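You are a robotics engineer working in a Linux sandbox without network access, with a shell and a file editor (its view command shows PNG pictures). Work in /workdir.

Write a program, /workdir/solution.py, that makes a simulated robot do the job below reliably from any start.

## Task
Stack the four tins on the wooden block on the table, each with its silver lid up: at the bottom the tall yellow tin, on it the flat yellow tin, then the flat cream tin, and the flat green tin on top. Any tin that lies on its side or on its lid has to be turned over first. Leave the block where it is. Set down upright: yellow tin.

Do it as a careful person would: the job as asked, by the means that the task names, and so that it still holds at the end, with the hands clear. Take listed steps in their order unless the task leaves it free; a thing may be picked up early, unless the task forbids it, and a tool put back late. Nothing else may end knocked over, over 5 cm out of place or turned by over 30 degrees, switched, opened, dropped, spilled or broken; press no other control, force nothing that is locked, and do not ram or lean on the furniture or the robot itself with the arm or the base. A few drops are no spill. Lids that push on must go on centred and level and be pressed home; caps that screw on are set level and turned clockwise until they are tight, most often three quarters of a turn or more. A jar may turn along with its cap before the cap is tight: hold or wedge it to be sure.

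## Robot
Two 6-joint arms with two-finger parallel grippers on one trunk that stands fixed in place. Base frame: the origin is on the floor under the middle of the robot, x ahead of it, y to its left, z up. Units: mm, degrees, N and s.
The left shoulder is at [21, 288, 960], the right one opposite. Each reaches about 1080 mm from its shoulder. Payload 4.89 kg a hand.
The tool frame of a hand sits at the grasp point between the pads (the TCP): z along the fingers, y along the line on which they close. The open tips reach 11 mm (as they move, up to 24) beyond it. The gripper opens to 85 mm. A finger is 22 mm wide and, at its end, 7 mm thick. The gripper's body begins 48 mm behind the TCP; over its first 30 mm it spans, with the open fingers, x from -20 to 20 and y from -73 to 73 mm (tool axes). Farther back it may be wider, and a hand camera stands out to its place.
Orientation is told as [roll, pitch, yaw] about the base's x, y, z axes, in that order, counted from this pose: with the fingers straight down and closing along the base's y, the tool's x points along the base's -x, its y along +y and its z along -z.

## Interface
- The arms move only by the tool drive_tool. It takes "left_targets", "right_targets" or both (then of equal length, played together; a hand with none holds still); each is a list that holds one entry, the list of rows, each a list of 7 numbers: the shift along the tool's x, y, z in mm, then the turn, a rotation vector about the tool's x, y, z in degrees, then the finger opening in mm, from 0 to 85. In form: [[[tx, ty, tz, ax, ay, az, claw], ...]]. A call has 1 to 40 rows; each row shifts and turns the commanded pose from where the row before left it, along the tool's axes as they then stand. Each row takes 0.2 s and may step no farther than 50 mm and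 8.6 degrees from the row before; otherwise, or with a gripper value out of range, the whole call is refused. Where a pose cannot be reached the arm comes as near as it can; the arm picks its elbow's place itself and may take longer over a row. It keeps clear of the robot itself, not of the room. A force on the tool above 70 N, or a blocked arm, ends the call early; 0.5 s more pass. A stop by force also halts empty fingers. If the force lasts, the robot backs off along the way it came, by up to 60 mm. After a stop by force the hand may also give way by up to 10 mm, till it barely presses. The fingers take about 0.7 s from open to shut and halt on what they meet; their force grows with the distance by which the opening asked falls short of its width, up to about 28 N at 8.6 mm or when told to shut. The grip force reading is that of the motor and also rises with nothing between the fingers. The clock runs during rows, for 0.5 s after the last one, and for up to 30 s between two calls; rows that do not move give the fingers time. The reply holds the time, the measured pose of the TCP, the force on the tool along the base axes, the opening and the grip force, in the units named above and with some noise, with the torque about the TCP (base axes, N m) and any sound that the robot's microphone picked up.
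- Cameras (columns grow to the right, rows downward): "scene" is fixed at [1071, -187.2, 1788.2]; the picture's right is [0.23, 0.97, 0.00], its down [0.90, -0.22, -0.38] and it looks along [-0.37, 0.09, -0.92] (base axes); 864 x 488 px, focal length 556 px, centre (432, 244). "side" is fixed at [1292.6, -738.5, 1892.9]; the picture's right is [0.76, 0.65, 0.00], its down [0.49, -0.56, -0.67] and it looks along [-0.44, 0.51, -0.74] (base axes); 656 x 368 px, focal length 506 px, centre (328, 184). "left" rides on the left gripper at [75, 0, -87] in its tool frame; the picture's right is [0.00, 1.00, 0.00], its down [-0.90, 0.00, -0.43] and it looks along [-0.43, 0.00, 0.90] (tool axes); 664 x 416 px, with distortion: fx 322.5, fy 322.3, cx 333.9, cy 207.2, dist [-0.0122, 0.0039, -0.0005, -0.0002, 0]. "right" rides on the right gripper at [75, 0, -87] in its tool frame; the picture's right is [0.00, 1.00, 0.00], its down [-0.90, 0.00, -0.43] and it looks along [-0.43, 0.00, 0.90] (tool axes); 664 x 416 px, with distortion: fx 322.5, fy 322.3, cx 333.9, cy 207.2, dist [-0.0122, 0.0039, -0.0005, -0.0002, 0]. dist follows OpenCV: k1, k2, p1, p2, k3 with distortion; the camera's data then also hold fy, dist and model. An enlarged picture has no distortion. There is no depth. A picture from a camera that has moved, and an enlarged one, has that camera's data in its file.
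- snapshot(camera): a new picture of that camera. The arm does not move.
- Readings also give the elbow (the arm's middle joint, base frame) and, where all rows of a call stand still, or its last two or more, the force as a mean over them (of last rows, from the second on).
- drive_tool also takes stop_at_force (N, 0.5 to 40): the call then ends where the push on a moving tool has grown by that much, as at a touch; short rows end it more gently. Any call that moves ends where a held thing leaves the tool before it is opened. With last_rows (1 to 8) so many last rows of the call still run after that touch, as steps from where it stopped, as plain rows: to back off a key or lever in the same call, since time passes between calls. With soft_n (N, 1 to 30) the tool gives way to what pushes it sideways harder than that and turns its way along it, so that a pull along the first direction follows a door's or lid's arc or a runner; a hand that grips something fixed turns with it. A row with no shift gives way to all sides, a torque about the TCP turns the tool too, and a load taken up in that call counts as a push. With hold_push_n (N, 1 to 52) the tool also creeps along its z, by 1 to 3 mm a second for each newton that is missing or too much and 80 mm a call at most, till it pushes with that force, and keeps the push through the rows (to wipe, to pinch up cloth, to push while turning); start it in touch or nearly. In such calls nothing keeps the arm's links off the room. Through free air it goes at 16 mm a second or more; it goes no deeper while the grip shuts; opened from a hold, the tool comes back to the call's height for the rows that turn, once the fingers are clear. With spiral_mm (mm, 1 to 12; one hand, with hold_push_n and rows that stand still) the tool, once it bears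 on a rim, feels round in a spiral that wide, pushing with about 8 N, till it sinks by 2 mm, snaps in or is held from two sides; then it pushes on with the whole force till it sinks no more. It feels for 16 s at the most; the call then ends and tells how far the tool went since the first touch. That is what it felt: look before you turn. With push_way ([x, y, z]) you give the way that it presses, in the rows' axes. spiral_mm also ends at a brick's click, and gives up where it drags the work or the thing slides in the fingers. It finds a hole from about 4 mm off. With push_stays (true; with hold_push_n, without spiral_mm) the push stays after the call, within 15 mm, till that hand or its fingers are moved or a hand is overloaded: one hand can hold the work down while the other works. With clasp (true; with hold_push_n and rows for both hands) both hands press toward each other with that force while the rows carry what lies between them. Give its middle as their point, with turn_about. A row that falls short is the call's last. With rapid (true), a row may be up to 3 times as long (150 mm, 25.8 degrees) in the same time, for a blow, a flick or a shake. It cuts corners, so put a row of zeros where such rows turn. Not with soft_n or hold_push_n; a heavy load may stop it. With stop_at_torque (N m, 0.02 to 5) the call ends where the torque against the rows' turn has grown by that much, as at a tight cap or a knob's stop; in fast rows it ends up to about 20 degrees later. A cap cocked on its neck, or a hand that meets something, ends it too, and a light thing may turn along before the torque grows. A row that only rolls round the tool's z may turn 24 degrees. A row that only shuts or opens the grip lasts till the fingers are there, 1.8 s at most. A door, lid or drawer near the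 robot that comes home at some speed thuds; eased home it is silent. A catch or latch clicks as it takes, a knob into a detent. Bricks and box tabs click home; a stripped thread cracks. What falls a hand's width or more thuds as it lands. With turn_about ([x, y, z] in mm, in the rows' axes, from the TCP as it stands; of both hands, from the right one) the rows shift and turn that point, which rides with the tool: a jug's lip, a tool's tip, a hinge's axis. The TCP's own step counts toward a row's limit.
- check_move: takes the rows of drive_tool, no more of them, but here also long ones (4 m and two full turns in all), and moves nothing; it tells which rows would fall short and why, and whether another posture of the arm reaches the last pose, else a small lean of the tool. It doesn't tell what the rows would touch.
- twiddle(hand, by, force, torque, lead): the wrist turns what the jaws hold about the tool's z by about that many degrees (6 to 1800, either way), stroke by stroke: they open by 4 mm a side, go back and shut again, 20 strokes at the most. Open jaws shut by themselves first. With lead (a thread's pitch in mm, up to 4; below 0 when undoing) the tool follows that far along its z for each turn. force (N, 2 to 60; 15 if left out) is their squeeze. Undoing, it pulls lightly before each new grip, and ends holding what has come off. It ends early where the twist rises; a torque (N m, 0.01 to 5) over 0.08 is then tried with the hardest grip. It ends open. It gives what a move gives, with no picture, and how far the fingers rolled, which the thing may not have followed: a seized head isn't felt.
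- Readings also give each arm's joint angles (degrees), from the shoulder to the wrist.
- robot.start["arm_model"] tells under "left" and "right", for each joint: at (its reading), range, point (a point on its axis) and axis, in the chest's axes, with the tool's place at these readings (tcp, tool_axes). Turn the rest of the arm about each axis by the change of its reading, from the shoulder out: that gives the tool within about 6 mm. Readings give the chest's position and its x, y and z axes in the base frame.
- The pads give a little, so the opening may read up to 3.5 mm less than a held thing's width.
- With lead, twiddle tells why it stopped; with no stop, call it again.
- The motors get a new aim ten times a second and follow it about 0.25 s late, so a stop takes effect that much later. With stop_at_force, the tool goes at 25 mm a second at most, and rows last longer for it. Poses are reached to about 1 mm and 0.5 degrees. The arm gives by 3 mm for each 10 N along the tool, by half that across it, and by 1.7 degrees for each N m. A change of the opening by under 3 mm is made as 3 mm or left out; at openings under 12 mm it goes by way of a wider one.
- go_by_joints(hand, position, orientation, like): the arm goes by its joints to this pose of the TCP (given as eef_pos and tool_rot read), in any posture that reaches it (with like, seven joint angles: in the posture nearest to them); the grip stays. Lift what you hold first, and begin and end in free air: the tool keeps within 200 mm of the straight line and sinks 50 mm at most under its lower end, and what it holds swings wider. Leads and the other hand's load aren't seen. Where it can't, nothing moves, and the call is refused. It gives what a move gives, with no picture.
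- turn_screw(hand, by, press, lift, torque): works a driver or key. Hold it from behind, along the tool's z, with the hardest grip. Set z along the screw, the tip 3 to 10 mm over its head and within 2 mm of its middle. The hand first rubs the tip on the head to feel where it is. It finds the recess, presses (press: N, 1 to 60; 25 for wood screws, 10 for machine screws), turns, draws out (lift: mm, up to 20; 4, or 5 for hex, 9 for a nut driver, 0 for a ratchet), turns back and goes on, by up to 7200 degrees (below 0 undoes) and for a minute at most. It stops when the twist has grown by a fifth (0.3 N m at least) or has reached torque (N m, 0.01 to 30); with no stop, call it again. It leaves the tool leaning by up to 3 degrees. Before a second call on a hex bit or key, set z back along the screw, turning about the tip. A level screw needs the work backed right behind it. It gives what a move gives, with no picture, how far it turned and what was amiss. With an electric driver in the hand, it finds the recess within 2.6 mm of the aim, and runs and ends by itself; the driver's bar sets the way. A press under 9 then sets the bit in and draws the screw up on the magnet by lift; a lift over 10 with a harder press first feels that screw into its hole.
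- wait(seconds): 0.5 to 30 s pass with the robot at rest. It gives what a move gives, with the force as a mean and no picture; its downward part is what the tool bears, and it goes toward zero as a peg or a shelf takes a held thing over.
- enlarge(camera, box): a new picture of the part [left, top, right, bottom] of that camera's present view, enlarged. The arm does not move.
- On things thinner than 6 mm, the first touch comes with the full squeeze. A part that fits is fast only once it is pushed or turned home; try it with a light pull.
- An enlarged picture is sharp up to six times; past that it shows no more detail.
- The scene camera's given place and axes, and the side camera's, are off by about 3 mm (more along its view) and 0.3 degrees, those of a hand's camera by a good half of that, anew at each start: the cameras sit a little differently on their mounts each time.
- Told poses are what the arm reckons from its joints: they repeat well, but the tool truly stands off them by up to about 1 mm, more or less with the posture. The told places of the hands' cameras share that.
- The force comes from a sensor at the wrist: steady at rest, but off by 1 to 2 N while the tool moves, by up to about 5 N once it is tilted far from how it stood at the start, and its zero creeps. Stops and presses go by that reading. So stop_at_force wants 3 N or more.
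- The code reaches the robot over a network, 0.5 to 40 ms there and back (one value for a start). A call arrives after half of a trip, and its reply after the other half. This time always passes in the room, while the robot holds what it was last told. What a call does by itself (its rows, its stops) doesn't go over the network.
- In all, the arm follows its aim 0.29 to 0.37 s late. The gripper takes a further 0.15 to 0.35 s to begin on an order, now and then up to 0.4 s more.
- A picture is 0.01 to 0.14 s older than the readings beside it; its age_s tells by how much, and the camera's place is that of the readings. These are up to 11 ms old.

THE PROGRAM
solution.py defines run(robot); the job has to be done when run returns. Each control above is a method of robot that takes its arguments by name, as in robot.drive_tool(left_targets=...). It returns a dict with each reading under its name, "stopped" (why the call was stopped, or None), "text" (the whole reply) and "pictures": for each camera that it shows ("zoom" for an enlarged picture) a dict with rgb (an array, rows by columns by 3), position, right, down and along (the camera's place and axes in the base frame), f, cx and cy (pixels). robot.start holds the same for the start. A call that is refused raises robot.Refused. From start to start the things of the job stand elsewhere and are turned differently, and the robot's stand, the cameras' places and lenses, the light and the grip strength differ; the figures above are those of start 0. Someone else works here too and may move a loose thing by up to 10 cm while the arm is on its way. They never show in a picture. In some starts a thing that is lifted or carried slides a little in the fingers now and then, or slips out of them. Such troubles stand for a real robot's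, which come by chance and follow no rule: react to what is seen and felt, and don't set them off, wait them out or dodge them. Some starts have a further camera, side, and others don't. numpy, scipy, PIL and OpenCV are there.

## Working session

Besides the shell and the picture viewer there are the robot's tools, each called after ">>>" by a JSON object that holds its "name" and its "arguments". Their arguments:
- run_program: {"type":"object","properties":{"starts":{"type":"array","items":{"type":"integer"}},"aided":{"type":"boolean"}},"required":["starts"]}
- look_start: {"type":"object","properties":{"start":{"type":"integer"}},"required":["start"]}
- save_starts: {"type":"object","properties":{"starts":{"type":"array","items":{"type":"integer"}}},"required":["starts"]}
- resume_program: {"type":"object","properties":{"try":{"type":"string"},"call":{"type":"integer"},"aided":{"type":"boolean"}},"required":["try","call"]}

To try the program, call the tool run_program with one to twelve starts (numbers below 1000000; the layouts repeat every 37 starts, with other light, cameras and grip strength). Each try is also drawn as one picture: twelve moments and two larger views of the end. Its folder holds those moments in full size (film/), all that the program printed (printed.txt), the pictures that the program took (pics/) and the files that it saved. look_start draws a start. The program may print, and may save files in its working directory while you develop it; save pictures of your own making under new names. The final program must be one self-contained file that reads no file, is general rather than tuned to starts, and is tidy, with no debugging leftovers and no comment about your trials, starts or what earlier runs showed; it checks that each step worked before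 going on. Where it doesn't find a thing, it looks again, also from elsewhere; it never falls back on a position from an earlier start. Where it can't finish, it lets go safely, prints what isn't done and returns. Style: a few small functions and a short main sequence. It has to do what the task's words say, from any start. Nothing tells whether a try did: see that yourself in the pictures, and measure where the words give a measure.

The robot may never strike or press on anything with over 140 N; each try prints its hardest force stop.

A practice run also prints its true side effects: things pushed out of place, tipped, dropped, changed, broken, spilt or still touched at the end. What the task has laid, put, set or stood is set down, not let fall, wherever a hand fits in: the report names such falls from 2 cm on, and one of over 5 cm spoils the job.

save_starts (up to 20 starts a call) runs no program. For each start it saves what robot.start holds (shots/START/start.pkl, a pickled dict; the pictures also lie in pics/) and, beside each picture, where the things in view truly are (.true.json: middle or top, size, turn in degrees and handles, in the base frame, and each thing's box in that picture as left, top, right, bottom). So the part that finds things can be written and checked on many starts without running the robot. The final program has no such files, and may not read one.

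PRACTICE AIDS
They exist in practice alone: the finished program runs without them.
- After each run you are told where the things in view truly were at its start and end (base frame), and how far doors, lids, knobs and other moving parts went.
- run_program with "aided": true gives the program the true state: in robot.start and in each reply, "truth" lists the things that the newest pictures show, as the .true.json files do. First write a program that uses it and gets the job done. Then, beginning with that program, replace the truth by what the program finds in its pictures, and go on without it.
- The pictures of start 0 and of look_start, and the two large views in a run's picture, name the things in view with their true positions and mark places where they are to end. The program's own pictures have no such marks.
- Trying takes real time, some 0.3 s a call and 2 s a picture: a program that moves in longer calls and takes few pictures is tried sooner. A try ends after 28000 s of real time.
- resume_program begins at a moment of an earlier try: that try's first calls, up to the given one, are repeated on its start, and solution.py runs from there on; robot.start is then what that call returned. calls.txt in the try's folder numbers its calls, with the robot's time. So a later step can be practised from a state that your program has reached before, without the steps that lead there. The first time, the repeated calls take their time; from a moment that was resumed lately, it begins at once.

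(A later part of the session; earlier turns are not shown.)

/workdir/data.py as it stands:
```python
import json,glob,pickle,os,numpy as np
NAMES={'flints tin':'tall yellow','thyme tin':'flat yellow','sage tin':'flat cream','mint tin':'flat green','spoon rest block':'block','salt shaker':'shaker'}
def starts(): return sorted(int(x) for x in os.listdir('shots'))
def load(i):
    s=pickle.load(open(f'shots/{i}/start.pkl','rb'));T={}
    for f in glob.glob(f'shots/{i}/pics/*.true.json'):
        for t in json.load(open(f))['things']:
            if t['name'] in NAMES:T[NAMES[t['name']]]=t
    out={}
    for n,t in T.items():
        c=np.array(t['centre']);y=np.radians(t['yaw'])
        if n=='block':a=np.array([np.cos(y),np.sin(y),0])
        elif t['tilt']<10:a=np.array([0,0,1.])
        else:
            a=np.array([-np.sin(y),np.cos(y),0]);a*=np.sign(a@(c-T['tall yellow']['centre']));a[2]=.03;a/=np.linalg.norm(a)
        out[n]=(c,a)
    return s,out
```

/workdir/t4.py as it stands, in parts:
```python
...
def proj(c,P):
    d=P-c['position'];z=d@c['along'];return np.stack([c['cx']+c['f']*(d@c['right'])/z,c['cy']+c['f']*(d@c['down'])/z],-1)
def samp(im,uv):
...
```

View /workdir/v/a.png

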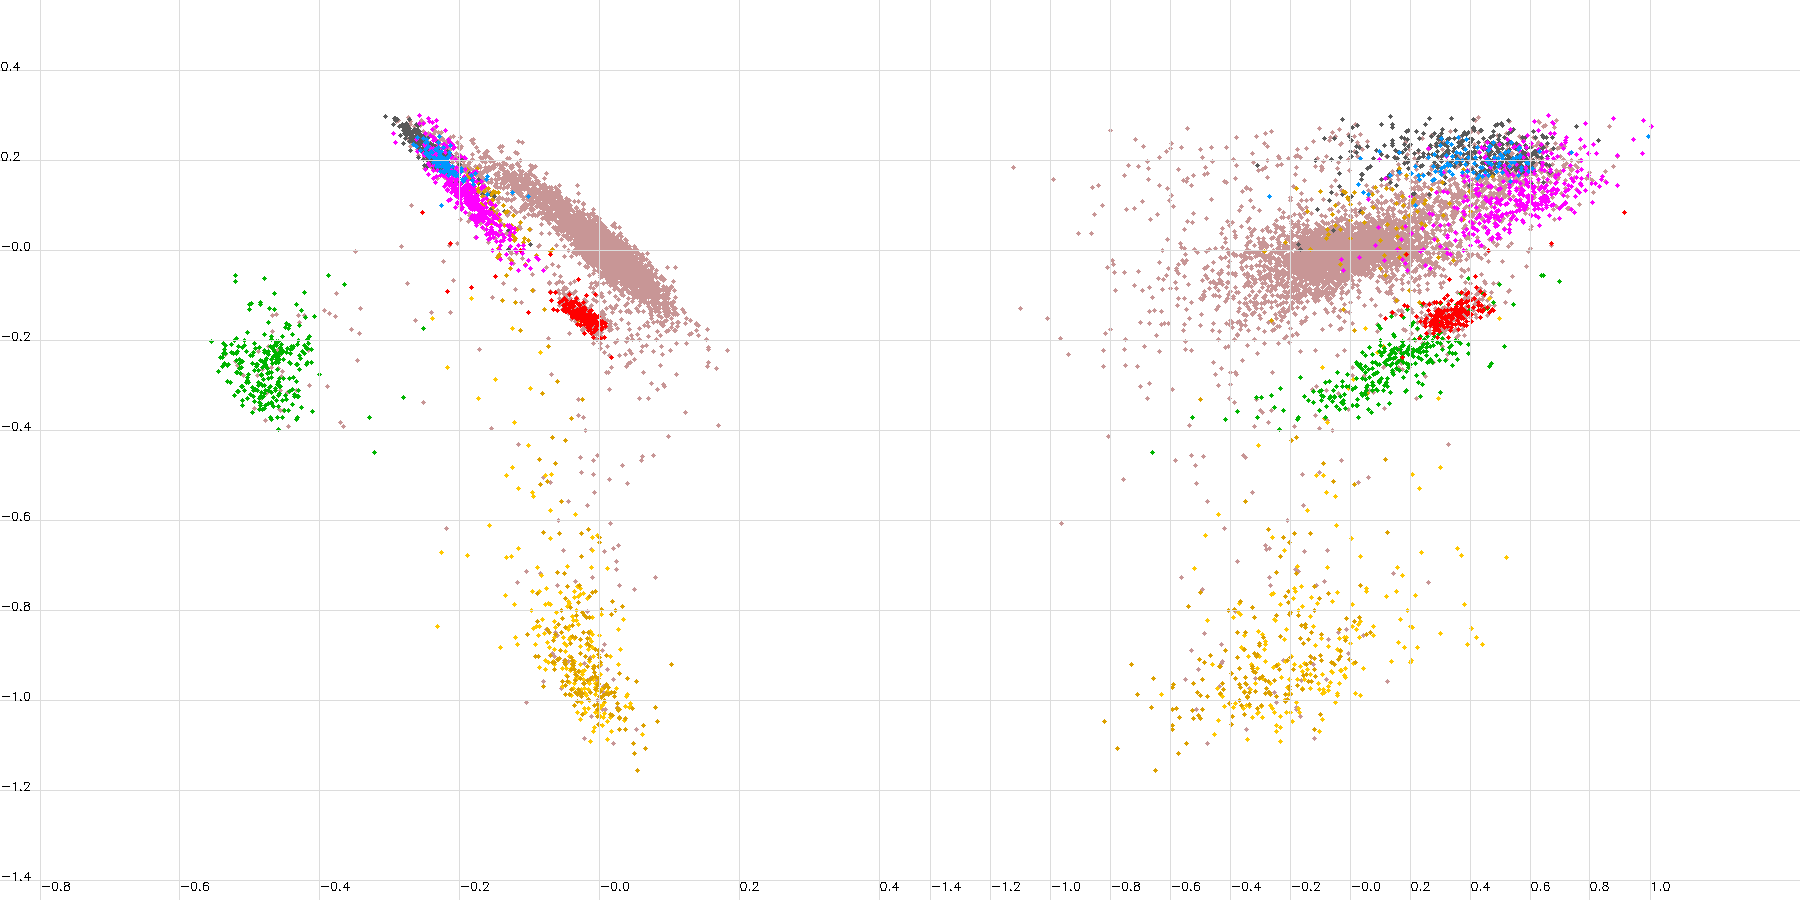

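View /workdir/v/b.png

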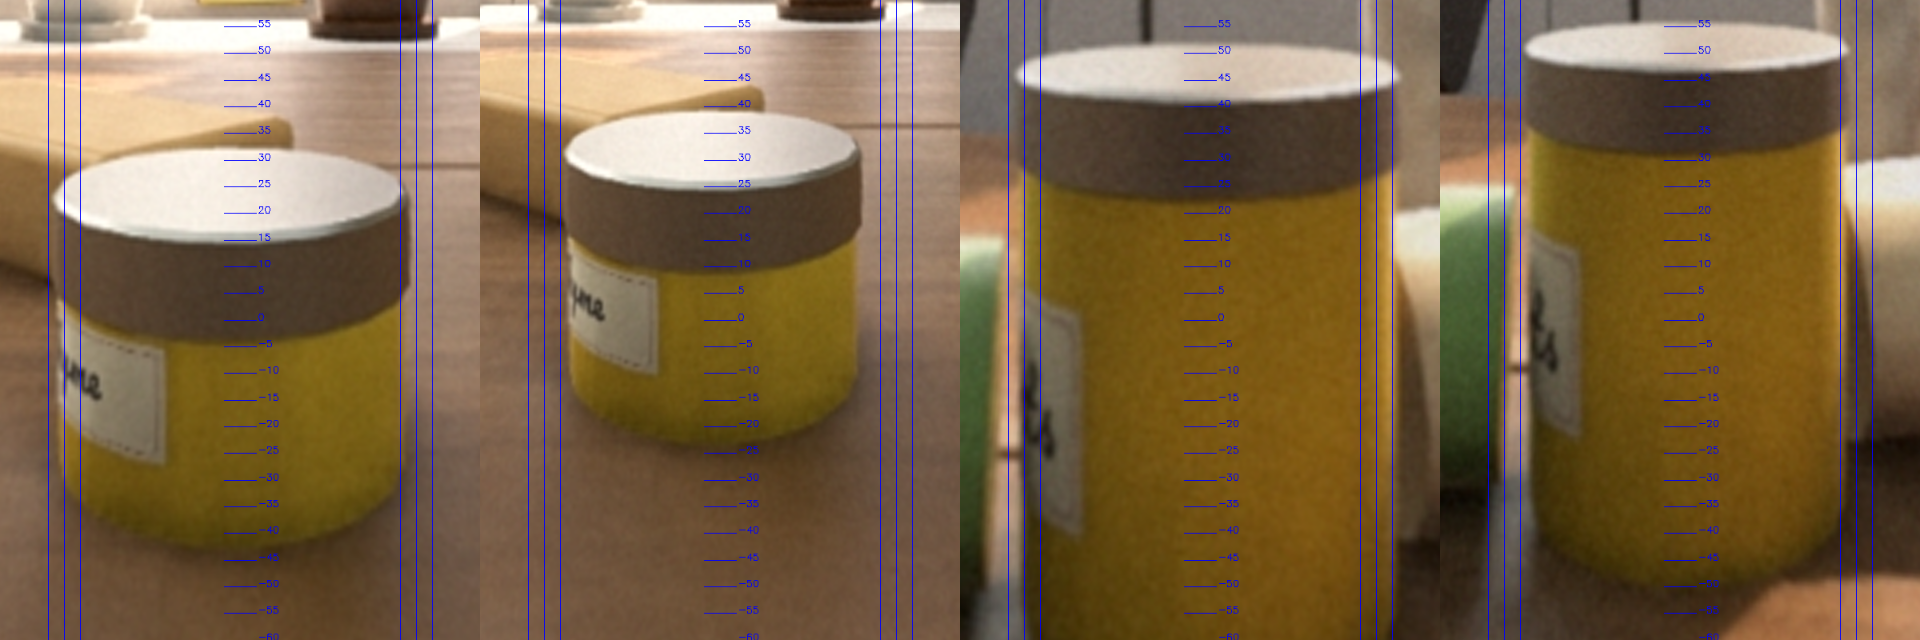

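```bash
cd /workdir; mkdir -p src; cat > src/a_geom.py <<'E'
"""Stack four tins on the wooden block, each with its lid up.

Every round looks at the table, picks the next tin and sets it on the stack or, where
no grip suits both ends of that move, on a free spot from which it is taken anew.
Units: mm, degrees, N, in the base frame.
"""
from collections import namedtuple
from functools import cache

import cv2
import numpy as np
from scipy import ndimage
from scipy.optimize import differential_evolution
from scipy.spatial.transform import Rotation

# ---------------------------------------------------------------- things and poses

Shape = namedtuple("Shape", "length width corner height lid colour")
Pose = namedtuple("Pose", "at axes")  # a thing's middle; its z axis points to the lid

SHAPES = {
    "block": Shape(140, 80, 5, 40, 0, "tan"),
    "tall yellow tin": Shape(72, 72, 36, 100, 17, "yellow"),
    "flat yellow tin": Shape(66, 66, 33, 50, 17, "yellow"),
    "flat cream tin": Shape(66, 66, 33, 50, 17, "cream"),
    "flat green tin": Shape(66, 66, 33, 50, 17, "green"),
    "shaker": Shape(44, 44, 22, 160, 48, "cream"),
}
TINS = ["tall yellow tin", "flat yellow tin", "flat cream tin", "flat green tin"]  # bottom to top
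TABLE = 760.0
UP = np.array([0.0, 0.0, 1.0])


class Trouble(Exception):
    """A step did not work as planned."""


def norm(v):
    return np.linalg.norm(v, axis=-1)


def unit(v):
    return v / np.maximum(norm(v), 1e-9)[..., None]


def grid(*ranges):
    return np.stack(np.meshgrid(*ranges, indexing="ij"), -1).reshape(-1, len(ranges)).astype(float)


def turn(axis, degrees):
    """Rotation matrices about the x, y or z axis, for an array of angles."""
    i, j = {"x": (1, 2), "y": (2, 0), "z": (0, 1)}[axis]
    angle = np.radians(degrees)
    matrix = np.zeros(np.shape(angle) + (3, 3)) + np.eye(3)
    matrix[..., i, i] = matrix[..., j, j] = np.cos(angle)
    matrix[..., j, i], matrix[..., i, j] = np.sin(angle), -np.sin(angle)
    return matrix


def placed(pose, points):
    """Points given in a pose's frame (or in each of many), in the base frame."""
    return pose.at[..., None, :] + points @ np.swapaxes(pose.axes, -1, -2)


def distance(name, pose, points):
    """Signed distance of points from a thing's surface."""
    shape = SHAPES[name]
    x, y, z = np.moveaxis(np.abs((points - pose.at) @ pose.axes), -1, 0)
    side = np.hypot(np.maximum(x - shape.length / 2 + shape.corner, 0),
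                    np.maximum(y - shape.width / 2 + shape.corner, 0)) - shape.corner
    end = z - shape.height / 2
    return np.hypot(np.maximum(side, 0), np.maximum(end, 0)) + np.minimum(np.maximum(side, end), 0)


def half_height(name, axes):
    shape, upness = SHAPES[name], min(abs(axes[2, 2]), 1)
    return shape.height / 2 * upness + shape.width / 2 * np.sqrt(1 - upness ** 2)


def top(name, pose):
    return pose.at[2] + half_height(name, pose.axes)


def resting(name, place, level, axes):
    """The pose of a thing that rests on a surface at that level."""
    return Pose(np.array([place[0], place[1], level + half_height(name, axes)]), axes)


def stances(name, step):
    """The ways a thing may rest, lying ones at every so many degrees."""
    if name == "block":
        return list(turn("z", np.arange(0, 180, step / 2)))
    if name not in TINS:
        return [np.eye(3)]
    return [np.eye(3), turn("x", 180), *(turn("z", np.arange(0, 360, step)) @ turn("y", 90))]


def without(world, *names):
    return {name: pose for name, pose in world.items() if name not in names}


E
cat > src/c_vision.py <<'E'
# ---------------------------------------------------------------- seeing

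# Mean and spread of brightness, warmth (red over blue) and tint (green over both), as logarithms.
COLOURS = {
    "wood": ((0.0, 0.21, 0.0), (0.45, 0.08, 0.04)),
    "silver": ((0.3, 0.0, 0.03), (0.45, 0.04, 0.04)),
    "cream": ((0.45, 0.08, 0.09), (0.35, 0.05, 0.04)),
    "tan": ((0.2, 0.29, 0.19), (0.35, 0.06, 0.06)),
    "yellow": ((-0.15, 0.58, 0.8), (0.5, 0.17, 0.28)),
    "green": ((0.1, 0.11, 0.68), (0.5, 0.09, 0.22)),
}
# How much each of those colours speaks for or against a kind of surface.
VOTES = {
    "tan": (-0.7, -0.7, -0.3, 1, -0.5, -1),
    "yellow": (-1, -0.3, 0, -0.2, 1, -1),
    "green": (-1, -0.3, 0, -0.7, -1, 1),
    "cream": (-0.7, 0, 1, -0.3, -1, -1),
    "metal mirroring the room": (-0.7, 1, 0.2, -1, -1, -1),
    "metal mirroring the table": (0.1, 0.1, -0.3, -0.3, -1, -1),
}
SEARCH_X, SEARCH_Y = np.arange(540, 1400, 10), np.arange(-800, 800, 10)
WORK_AREA = grid(np.arange(700, 1050, 10), np.arange(-400, 400, 10), [TABLE])
FOUND = 0.3  # share of the possible evidence from which a thing counts as seen
Fit = namedtuple("Fit", "pose evidence possible")


class View:
    """A picture as maps of edge direction and of colour classes, with its camera."""

    def __init__(self, picture, balance=None, balls=None, blur=1.0):
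        self.eye = np.array(picture["position"], float)
        self.balls = np.zeros((0, 4)) if balls is None else balls
        lens = np.array([[picture["f"], 0, picture["cx"]],
                         [0, picture.get("fy", picture["f"]), picture["cy"]], [0, 0, 1]])
        self.matrix = lens @ [picture["right"], picture["down"], picture["along"]]
        rgb = np.float32(picture["rgb"])
        if picture.get("dist") is not None:
            rgb = cv2.undistort(rgb, lens, np.array(picture["dist"], float))
        logs = np.log(cv2.GaussianBlur(rgb, (0, 0), blur) + 8)
        tones = logs @ np.float32([[1 / 3, 0.5, -1], [1 / 3, 0, 2], [1 / 3, -0.5, -1]])
        self.balance = self.table_balance(tones) if balance is None else balance
        self.maps = np.dstack([edge_maps(tones, blur), colour_maps(tones - self.balance)])

    def project(self, points):
        seen = (points - self.eye) @ self.matrix.T
        return seen[..., :2] / np.maximum(seen[..., 2:], 1e-3)

    def sample(self, image, points):
        pixels = np.float32(np.clip(self.project(points), -9, 9999))
        return cv2.remap(image, pixels, None, cv2.INTER_LINEAR)

    def table_balance(self, tones):
        """The camera's exposure and colour cast, judged by the table's wood."""
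        samples = self.sample(tones, WORK_AREA[None])[0]
        return np.float32(np.median(samples[samples[:, 0] > 4], axis=0) - COLOURS["wood"][0])

    def sees(self, points, world):
        """Which points are in the picture and hidden neither by a thing nor by the robot."""
        pixels = self.project(points)
        free = ((pixels > 0) & (pixels < self.maps.shape[1::-1])).all(-1)
        rays, reach = unit(points - self.eye), norm(points - self.eye)
        balls = self.balls[:, :3] - self.eye
        along = rays @ balls.T
        hit = (norm(balls) ** 2 - along ** 2 < self.balls[:, 3] ** 2) & (along < reach[:, None])
        free &= ~(hit & (along > 35)).any(-1)
        for name, pose in world.items():
            along = np.minimum(rays @ (pose.at - self.eye), reach)
            if norm(self.eye + along[:, None] * rays - pose.at).min() < 90:
                steps = np.minimum(along + np.arange(-60, 61, 10)[:, None], reach - 4)
                free &= distance(name, pose, self.eye + steps[..., None] * rays).min(0) > 0
        return free


def edge_maps(tones, blur):
    """Edge strength (0 to 1) times the cosine and the sine of twice the edge's direction."""
    dx, dy = (cv2.Sobel(tones, -1, *order) * np.float32([1, 2, 1]) * blur / 2.5 for order in ((1, 0), (0, 1)))
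    doubled = np.dstack([(dy * dy - dx * dx).sum(-1), -2 * (dx * dy).sum(-1)])
    strength = np.sqrt(norm(doubled))[..., None]
    return doubled / (strength * (strength + 0.15) + 1e-9)


def colour_maps(tones):
    """How likely each pixel is to be of each colour."""
    odds = np.dstack([(1 + (((tones - np.float32(mean)) / np.float32(spread)) ** 2).sum(-1) / 8) ** -5.5
                      / np.float32(np.prod(spread)) for mean, spread in COLOURS.values()])
    return odds / (odds.sum(-1, keepdims=True) + 0.3)


@cache
def skin(name, step=5.0):
    """A thing's outline at even steps, the normals there, and points on its end face."""
    shape = SHAPES[name]
    around = turn("z", np.arange(1, 362, 2))[..., 0]
    straight = np.array([shape.length / 2 - shape.corner, shape.width / 2 - shape.corner, 0])
    dense = np.sign(around) * straight + (shape.corner - 0.5) * around
    run = np.r_[0, np.cumsum(norm(np.diff(dense, axis=0)))]
    ring = np.stack([np.interp(np.arange(0, run[-1], step), run, c) for c in dense.T], -1)
    normals = unit(np.cross(np.roll(ring, -1, 0) - np.roll(ring, 1, 0), UP))
    face = grid(np.arange(-70, 71, 2 * step), np.arange(-70, 71, 2 * step), [0])
    return ring, normals, face[distance(name, Pose(np.zeros(3), np.eye(3)), face) < -3]


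def expected_edges(name, eye, step=5.0):
    """Points and directions of the rims and sides seen from an eye in the thing's frame."""
    shape, (ring, normals, _) = SHAPES[name], skin(name)
    half, facing = shape.height / 2 - 0.3, ((eye - ring) * normals).sum(-1) > 0
    rims = [(half, facing | (eye[2] > half)), (-half, facing | (eye[2] < -half)),
            (half - shape.lid, facing & (shape.lid > 0))]
    points = [ring[seen] + z * UP for z, seen in rims]
    ways = [np.cross(UP, normals[seen]) for _, seen in rims]
    for flank in ring[facing & ~(np.roll(facing, 1) & np.roll(facing, -1))]:
        points.append(flank + np.arange(step / 2 - half, half, step)[:, None] * UP)
        ways.append(0 * points[-1] + UP)
    return np.vstack(points), step * np.vstack(ways)


def expected_faces(name, eye, step=10.0):
    """Points of the faces seen from an eye in the thing's frame, with normals and areas."""
    half, (ring, normals, face) = SHAPES[name].height / 2, skin(name)
    levels = np.arange(half - 4.2, -half, -8.4)
    points = np.vstack([ring[::2] + z * UP for z in levels] + [face + half * UP, face - half * UP])
    normals = np.vstack([normals[::2]] * len(levels) + [0 * face + UP, 0 * face - UP])
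    areas = step ** 2 * (unit(eye - points) * normals).sum(-1)
    return points[areas > 0], normals[areas > 0], areas[areas > 0]


def marks(view, name, pose, world):
    """What a view should show of a thing: points, each with weights for the view's maps."""
    shape, eye = SHAPES[name], (view.eye - pose.at) @ pose.axes
    edges, ways = expected_edges(name, eye)
    lengths = norm(np.cross(ways, unit(eye - edges)))
    u, v = unit(view.project(placed(pose, edges + ways)) - view.project(placed(pose, edges - ways))).T
    faces, normals, areas = expected_faces(name, eye)
    rays = unit(faces - eye)
    rising = (rays - 2 * (rays * normals).sum(-1, keepdims=True) * normals) @ pose.axes[2] > 0
    metal = np.where(rising[:, None], VOTES["metal mirroring the room"], VOTES["metal mirroring the table"])
    votes = np.where(faces[:, 2:] > shape.height / 2 - shape.lid, metal, VOTES[shape.colour])
    weights = np.zeros((len(edges) + len(faces), 2 + len(COLOURS)), np.float32)
    weights[:len(edges), :2] = lengths[:, None] * np.c_[u * u - v * v, 2 * u * v]
    weights[len(edges):, 2:] = areas[:, None] * votes / 15
    points = placed(pose, np.vstack([edges, faces]))
    seen = view.sees(points, without(world, name))
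    return points[seen], weights[seen]


def evidence(view, points, weights):
    """How well each of many placings of the marks agrees with the picture."""
    if len(weights) == 0:
        return np.zeros(len(points))
    return view.sample(view.maps, points).reshape(len(points), -1) @ weights.ravel()


def refine(view, name, pose, world, play, frame=np.eye(3), rounds=(1, 0.3)):
    """The best pose in one view, within a play of shifts and turns along the frame's axes."""
    free = np.flatnonzero(play)
    for share in rounds:
        points, weights = marks(view, name, pose, world)

        def moved(values):
            change = np.zeros((len(values), 6))
            change[:, free] = values * np.array(play)[free] * share
            spin = Rotation.from_rotvec(change[:, 3:] @ frame.T, degrees=True).as_matrix()
            return Pose(pose.at + change[:, :3] @ frame.T, spin)

        def misfit(values):
            return -evidence(view, placed(moved(values.T), points - pose.at), weights)

        best = differential_evolution(misfit, [(-1, 1)] * len(free), x0=np.zeros(len(free)), popsize=20,
                                      maxiter=5 * len(free), tol=0, seed=0, polish=False,
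                                      vectorized=True, updating="deferred")
        at, spin = moved(best.x[None])
        pose = Pose(at[0], spin[0] @ pose.axes)
    return Fit(pose, -best.fun, norm(weights[:, :2]).sum() + weights[:, 2:].max(1, initial=0).sum())


def quality(fit):
    return fit.evidence / (fit.possible + 60)


def has_heading(name, pose):
    return name == "block" or abs(pose.axes[2, 2]) < 0.7


def confirm(views, name, pose, world, play=14):
    """Fit a resting thing near a pose in each view, and average those that show it well."""
    fits = [refine(view, name, pose, world, (play, play, 0, 0, 0, play * has_heading(name, pose)))
            for view in views]
    trust = np.array([max(fit.evidence, 1e-3) * quality(fit) * unit(view.eye - pose.at)[2]
                      / norm(view.eye - pose.at) for view, fit in zip(views, fits)]) ** 2 + 1e-18
    at = np.average([fit.pose.at for fit in fits], axis=0, weights=trust)
    axes = Rotation.from_matrix([fit.pose.axes for fit in fits]).mean(trust).as_matrix()
    return Fit(Pose(at, axes), sum(fit.evidence for fit in fits), sum(fit.possible for fit in fits))


def likely_sites(views, name, world, count=5):
    """Places and levels to try: where the thing's colours stand out, and on top of others."""
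    shape, heat = SHAPES[name], 0
    cells = grid(SEARCH_X, SEARCH_Y, [TABLE + shape.height / 2])
    mix = np.float32([0, 0] + [(c == shape.colour) + 0.3 * (c == "silver" and shape.lid > 0) for c in COLOURS])
    for view in views:
        shown = view.sample(view.maps @ mix, cells[None])[0] * view.sees(cells, world)
        shown = shown.reshape(len(SEARCH_X), -1)
        heat = heat + np.maximum(ndimage.gaussian_filter(shown, 2) - ndimage.gaussian_filter(shown, 6), 0) ** 0.5
    peaks = np.flatnonzero(heat == ndimage.maximum_filter(heat, 5))
    sites = [(cells[i], TABLE) for i in peaks[np.argsort(-heat.flat[peaks])[:count]]]
    if name in TINS:
        sites += [(pose.at, top(other, pose)) for other, pose in without(world, "shaker").items()
                  if abs(pose.axes[2, 2]) > 0.9]
    return sites


def overlaps(name, pose, world):
    core = placed(pose, np.vstack([skin(name)[0] * 0.6, np.zeros(3)]))
    return any(distance(other, there, core).min() < 0 for other, there in without(world, name).items())


def search(views, name, world):
    """The best fit of a thing anywhere on the table or on the things already known."""
    span = np.arange(-36, 37, 4)
    shifts, guesses = grid(span, span, [0]), []
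    for place, level in likely_sites(views, name, world):
        for axes in stances(name, 20):
            pose, total = resting(name, place, level, axes), 0
            for view in views:
                points, weights = marks(view, name, pose, world)
                scores = evidence(view, points[::2] + shifts[:, None], weights[::2]).reshape(len(span), -1)
                total = total + scores + ndimage.maximum_filter(scores, 5)
            pose = Pose(pose.at + shifts[total.argmax()], axes)
            if not overlaps(name, pose, world):
                guesses.append((total.max(), pose))
    tried = []
    for _, pose in sorted(guesses, key=lambda guess: -guess[0]):
        if len(tried) < 4 and not any(norm(pose.at - other.at) < 20 and np.trace(pose.axes.T @ other.axes) > 2.4
                                      for other in tried):
            tried.append(pose)
    fits = [confirm(views, name, pose, world) for pose in tried]
    return max(fits, key=lambda fit: fit.evidence * abs(quality(fit)), default=Fit(None, 0, 0))


E
cat > dev.py <<'E'
import glob,sys,types
def core():
    src=''.join(open(f).read() for f in sorted(glob.glob('/workdir/src/[a-y]_*.py')))
    open('/workdir/core.py','w').write(src)
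    import importlib; return importlib.import_module('core')
E
sed -i "s/^NAMES=.*/NAMES={'flints tin':'tall yellow tin','thyme tin':'flat yellow tin','sage tin':'flat cream tin','mint tin':'flat green tin','spoon rest block':'block','salt shaker':'shaker'}/; s/T\['tall yellow'\]/T['tall yellow tin']/" data.py
cat > tv.py <<'E'
import sys,time,dev
C=dev.core()
from core import *
from data import load,starts
np.set_printoptions(precision=1,suppress=True,linewidth=200)
def draw(view,pic,world,scale=2):
    im=cv2.resize(np.ascontiguousarray(pic['rgb'][...,::-1]),None,fx=scale,fy=scale,interpolation=cv2.INTER_CUBIC)
    for n,p in world.items():
        pts,w=marks(view,n,p,world)
        for u,v in view.project(pts[norm(w[:,:2])>0]): cv2.circle(im,(int((u+.5)*scale),int((v+.5)*scale)),1,(255,0,255),-1)
    return im
if __name__=='__main__':
  cams=sys.argv[1].split(',')
  for i in (map(int,sys.argv[2:]) if sys.argv[2:] else starts()):
    s,T=load(i);t=time.time()
    views=[View(s['pictures'][c]) for c in cams];world={};line=f'{i:6d}'
    for n in SHAPES:
        f=search(views,n,world)
        if quality(f)>FOUND: world[n]=f.pose
        if n in T:
            a=f.pose.axes[:,0 if n=='block' else 2]@T[n][1];a=np.degrees(np.arccos(min(1,abs(a) if n=='block' else a)));e=norm(f.pose.at-T[n][0])
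            line+=f' | {n[5:8] if n!="block" else "blk"} q{quality(f):.2f} {e:4.1f} {a:3.0f}'+(' BAD' if e>15 or a>12 else '')
        else: line+=f' | q{quality(f):.2f} {f.pose.at}'
    print(line,'%.0fs'%(time.time()-t),flush=True)
    if len(sys.argv)==3: cv2.imwrite('v/a.png',np.vstack([cv2.copyMakeBorder(draw(v,s['pictures'][c],world),0,0,0,1728-2*v.maps.shape[1],0) for v,c in zip(views,cams)]))
E
export OMP_NUM_THREADS=1; python3 tv.py scene,side 0; python3 tv.py scene,side 1 2 3 4 5 6 7 8
```

```text
     0 | blk q0.82  4.0   0 | yel q0.54  5.7   0 | yel q0.74  4.6   0 | cre q0.55 383.6  88 BAD | gre q0.52 120.8  88 BAD | q0.19 [ 568.1 -580.3  840. ] 4s
     1 | blk q0.78  4.1   0 | yel q0.55  6.3   0 | yel q0.66  4.5   0 | cre q0.61  4.6   3 | gre q0.67  3.9   2 | q0.29 [550.8 249.8 840. ] 4s
     2 | blk q0.85  2.3   0 | yel q0.67  2.6   0 | yel q0.70  2.5   0 | cre q0.61 397.1  88 BAD | gre q0.70  2.4   2 | q0.32 [ 508.1 -541.1  840. ] 4s
     3 | blk q0.83  1.7   0 | yel q0.66  2.0   0 | yel q0.65  3.2   0 | cre q0.54  2.6   2 | gre q0.66  2.2   2 | q0.22 [551.6 443.8 840. ] 4s
     4 | blk q0.77  3.4   0 | yel q0.68  3.2   0 | yel q0.65  3.5   0 | cre q0.57  1.3   2 | gre q0.71  4.2   2 | q0.29 [ 580.5 -420.6  840. ] 4s
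     5 | blk q0.83  1.3   0 | yel q0.73  1.7   0 | yel q0.74  1.7   0 | cre q0.59  2.9   2 | gre q0.71  2.0   2 | q0.31 [581.  159.2 840. ] 4s
     6 | blk q0.80  1.3   0 | yel q0.72  1.9   0 | yel q0.71  0.7   0 | cre q0.64  3.1   2 | gre q0.71  1.0   2 | q0.20 [530.  -10.2 840. ] 4s
     7 | blk q0.80  3.7   1 | yel q0.52  2.0   0 | yel q0.68  3.6   0 | cre q0.58  3.0   2 | gre q0.66  1.9   2 | q0.31 [ 569.3 -465.9  840. ] 4s
     8 | blk q0.83  6.4   0 | yel q0.72  4.4   0 | yel q0.70  6.4   0 | cre q0.64  3.2   2 | gre q0.68  4.3   2 | q0.20 [493.  385.8 840. ] 4s
```

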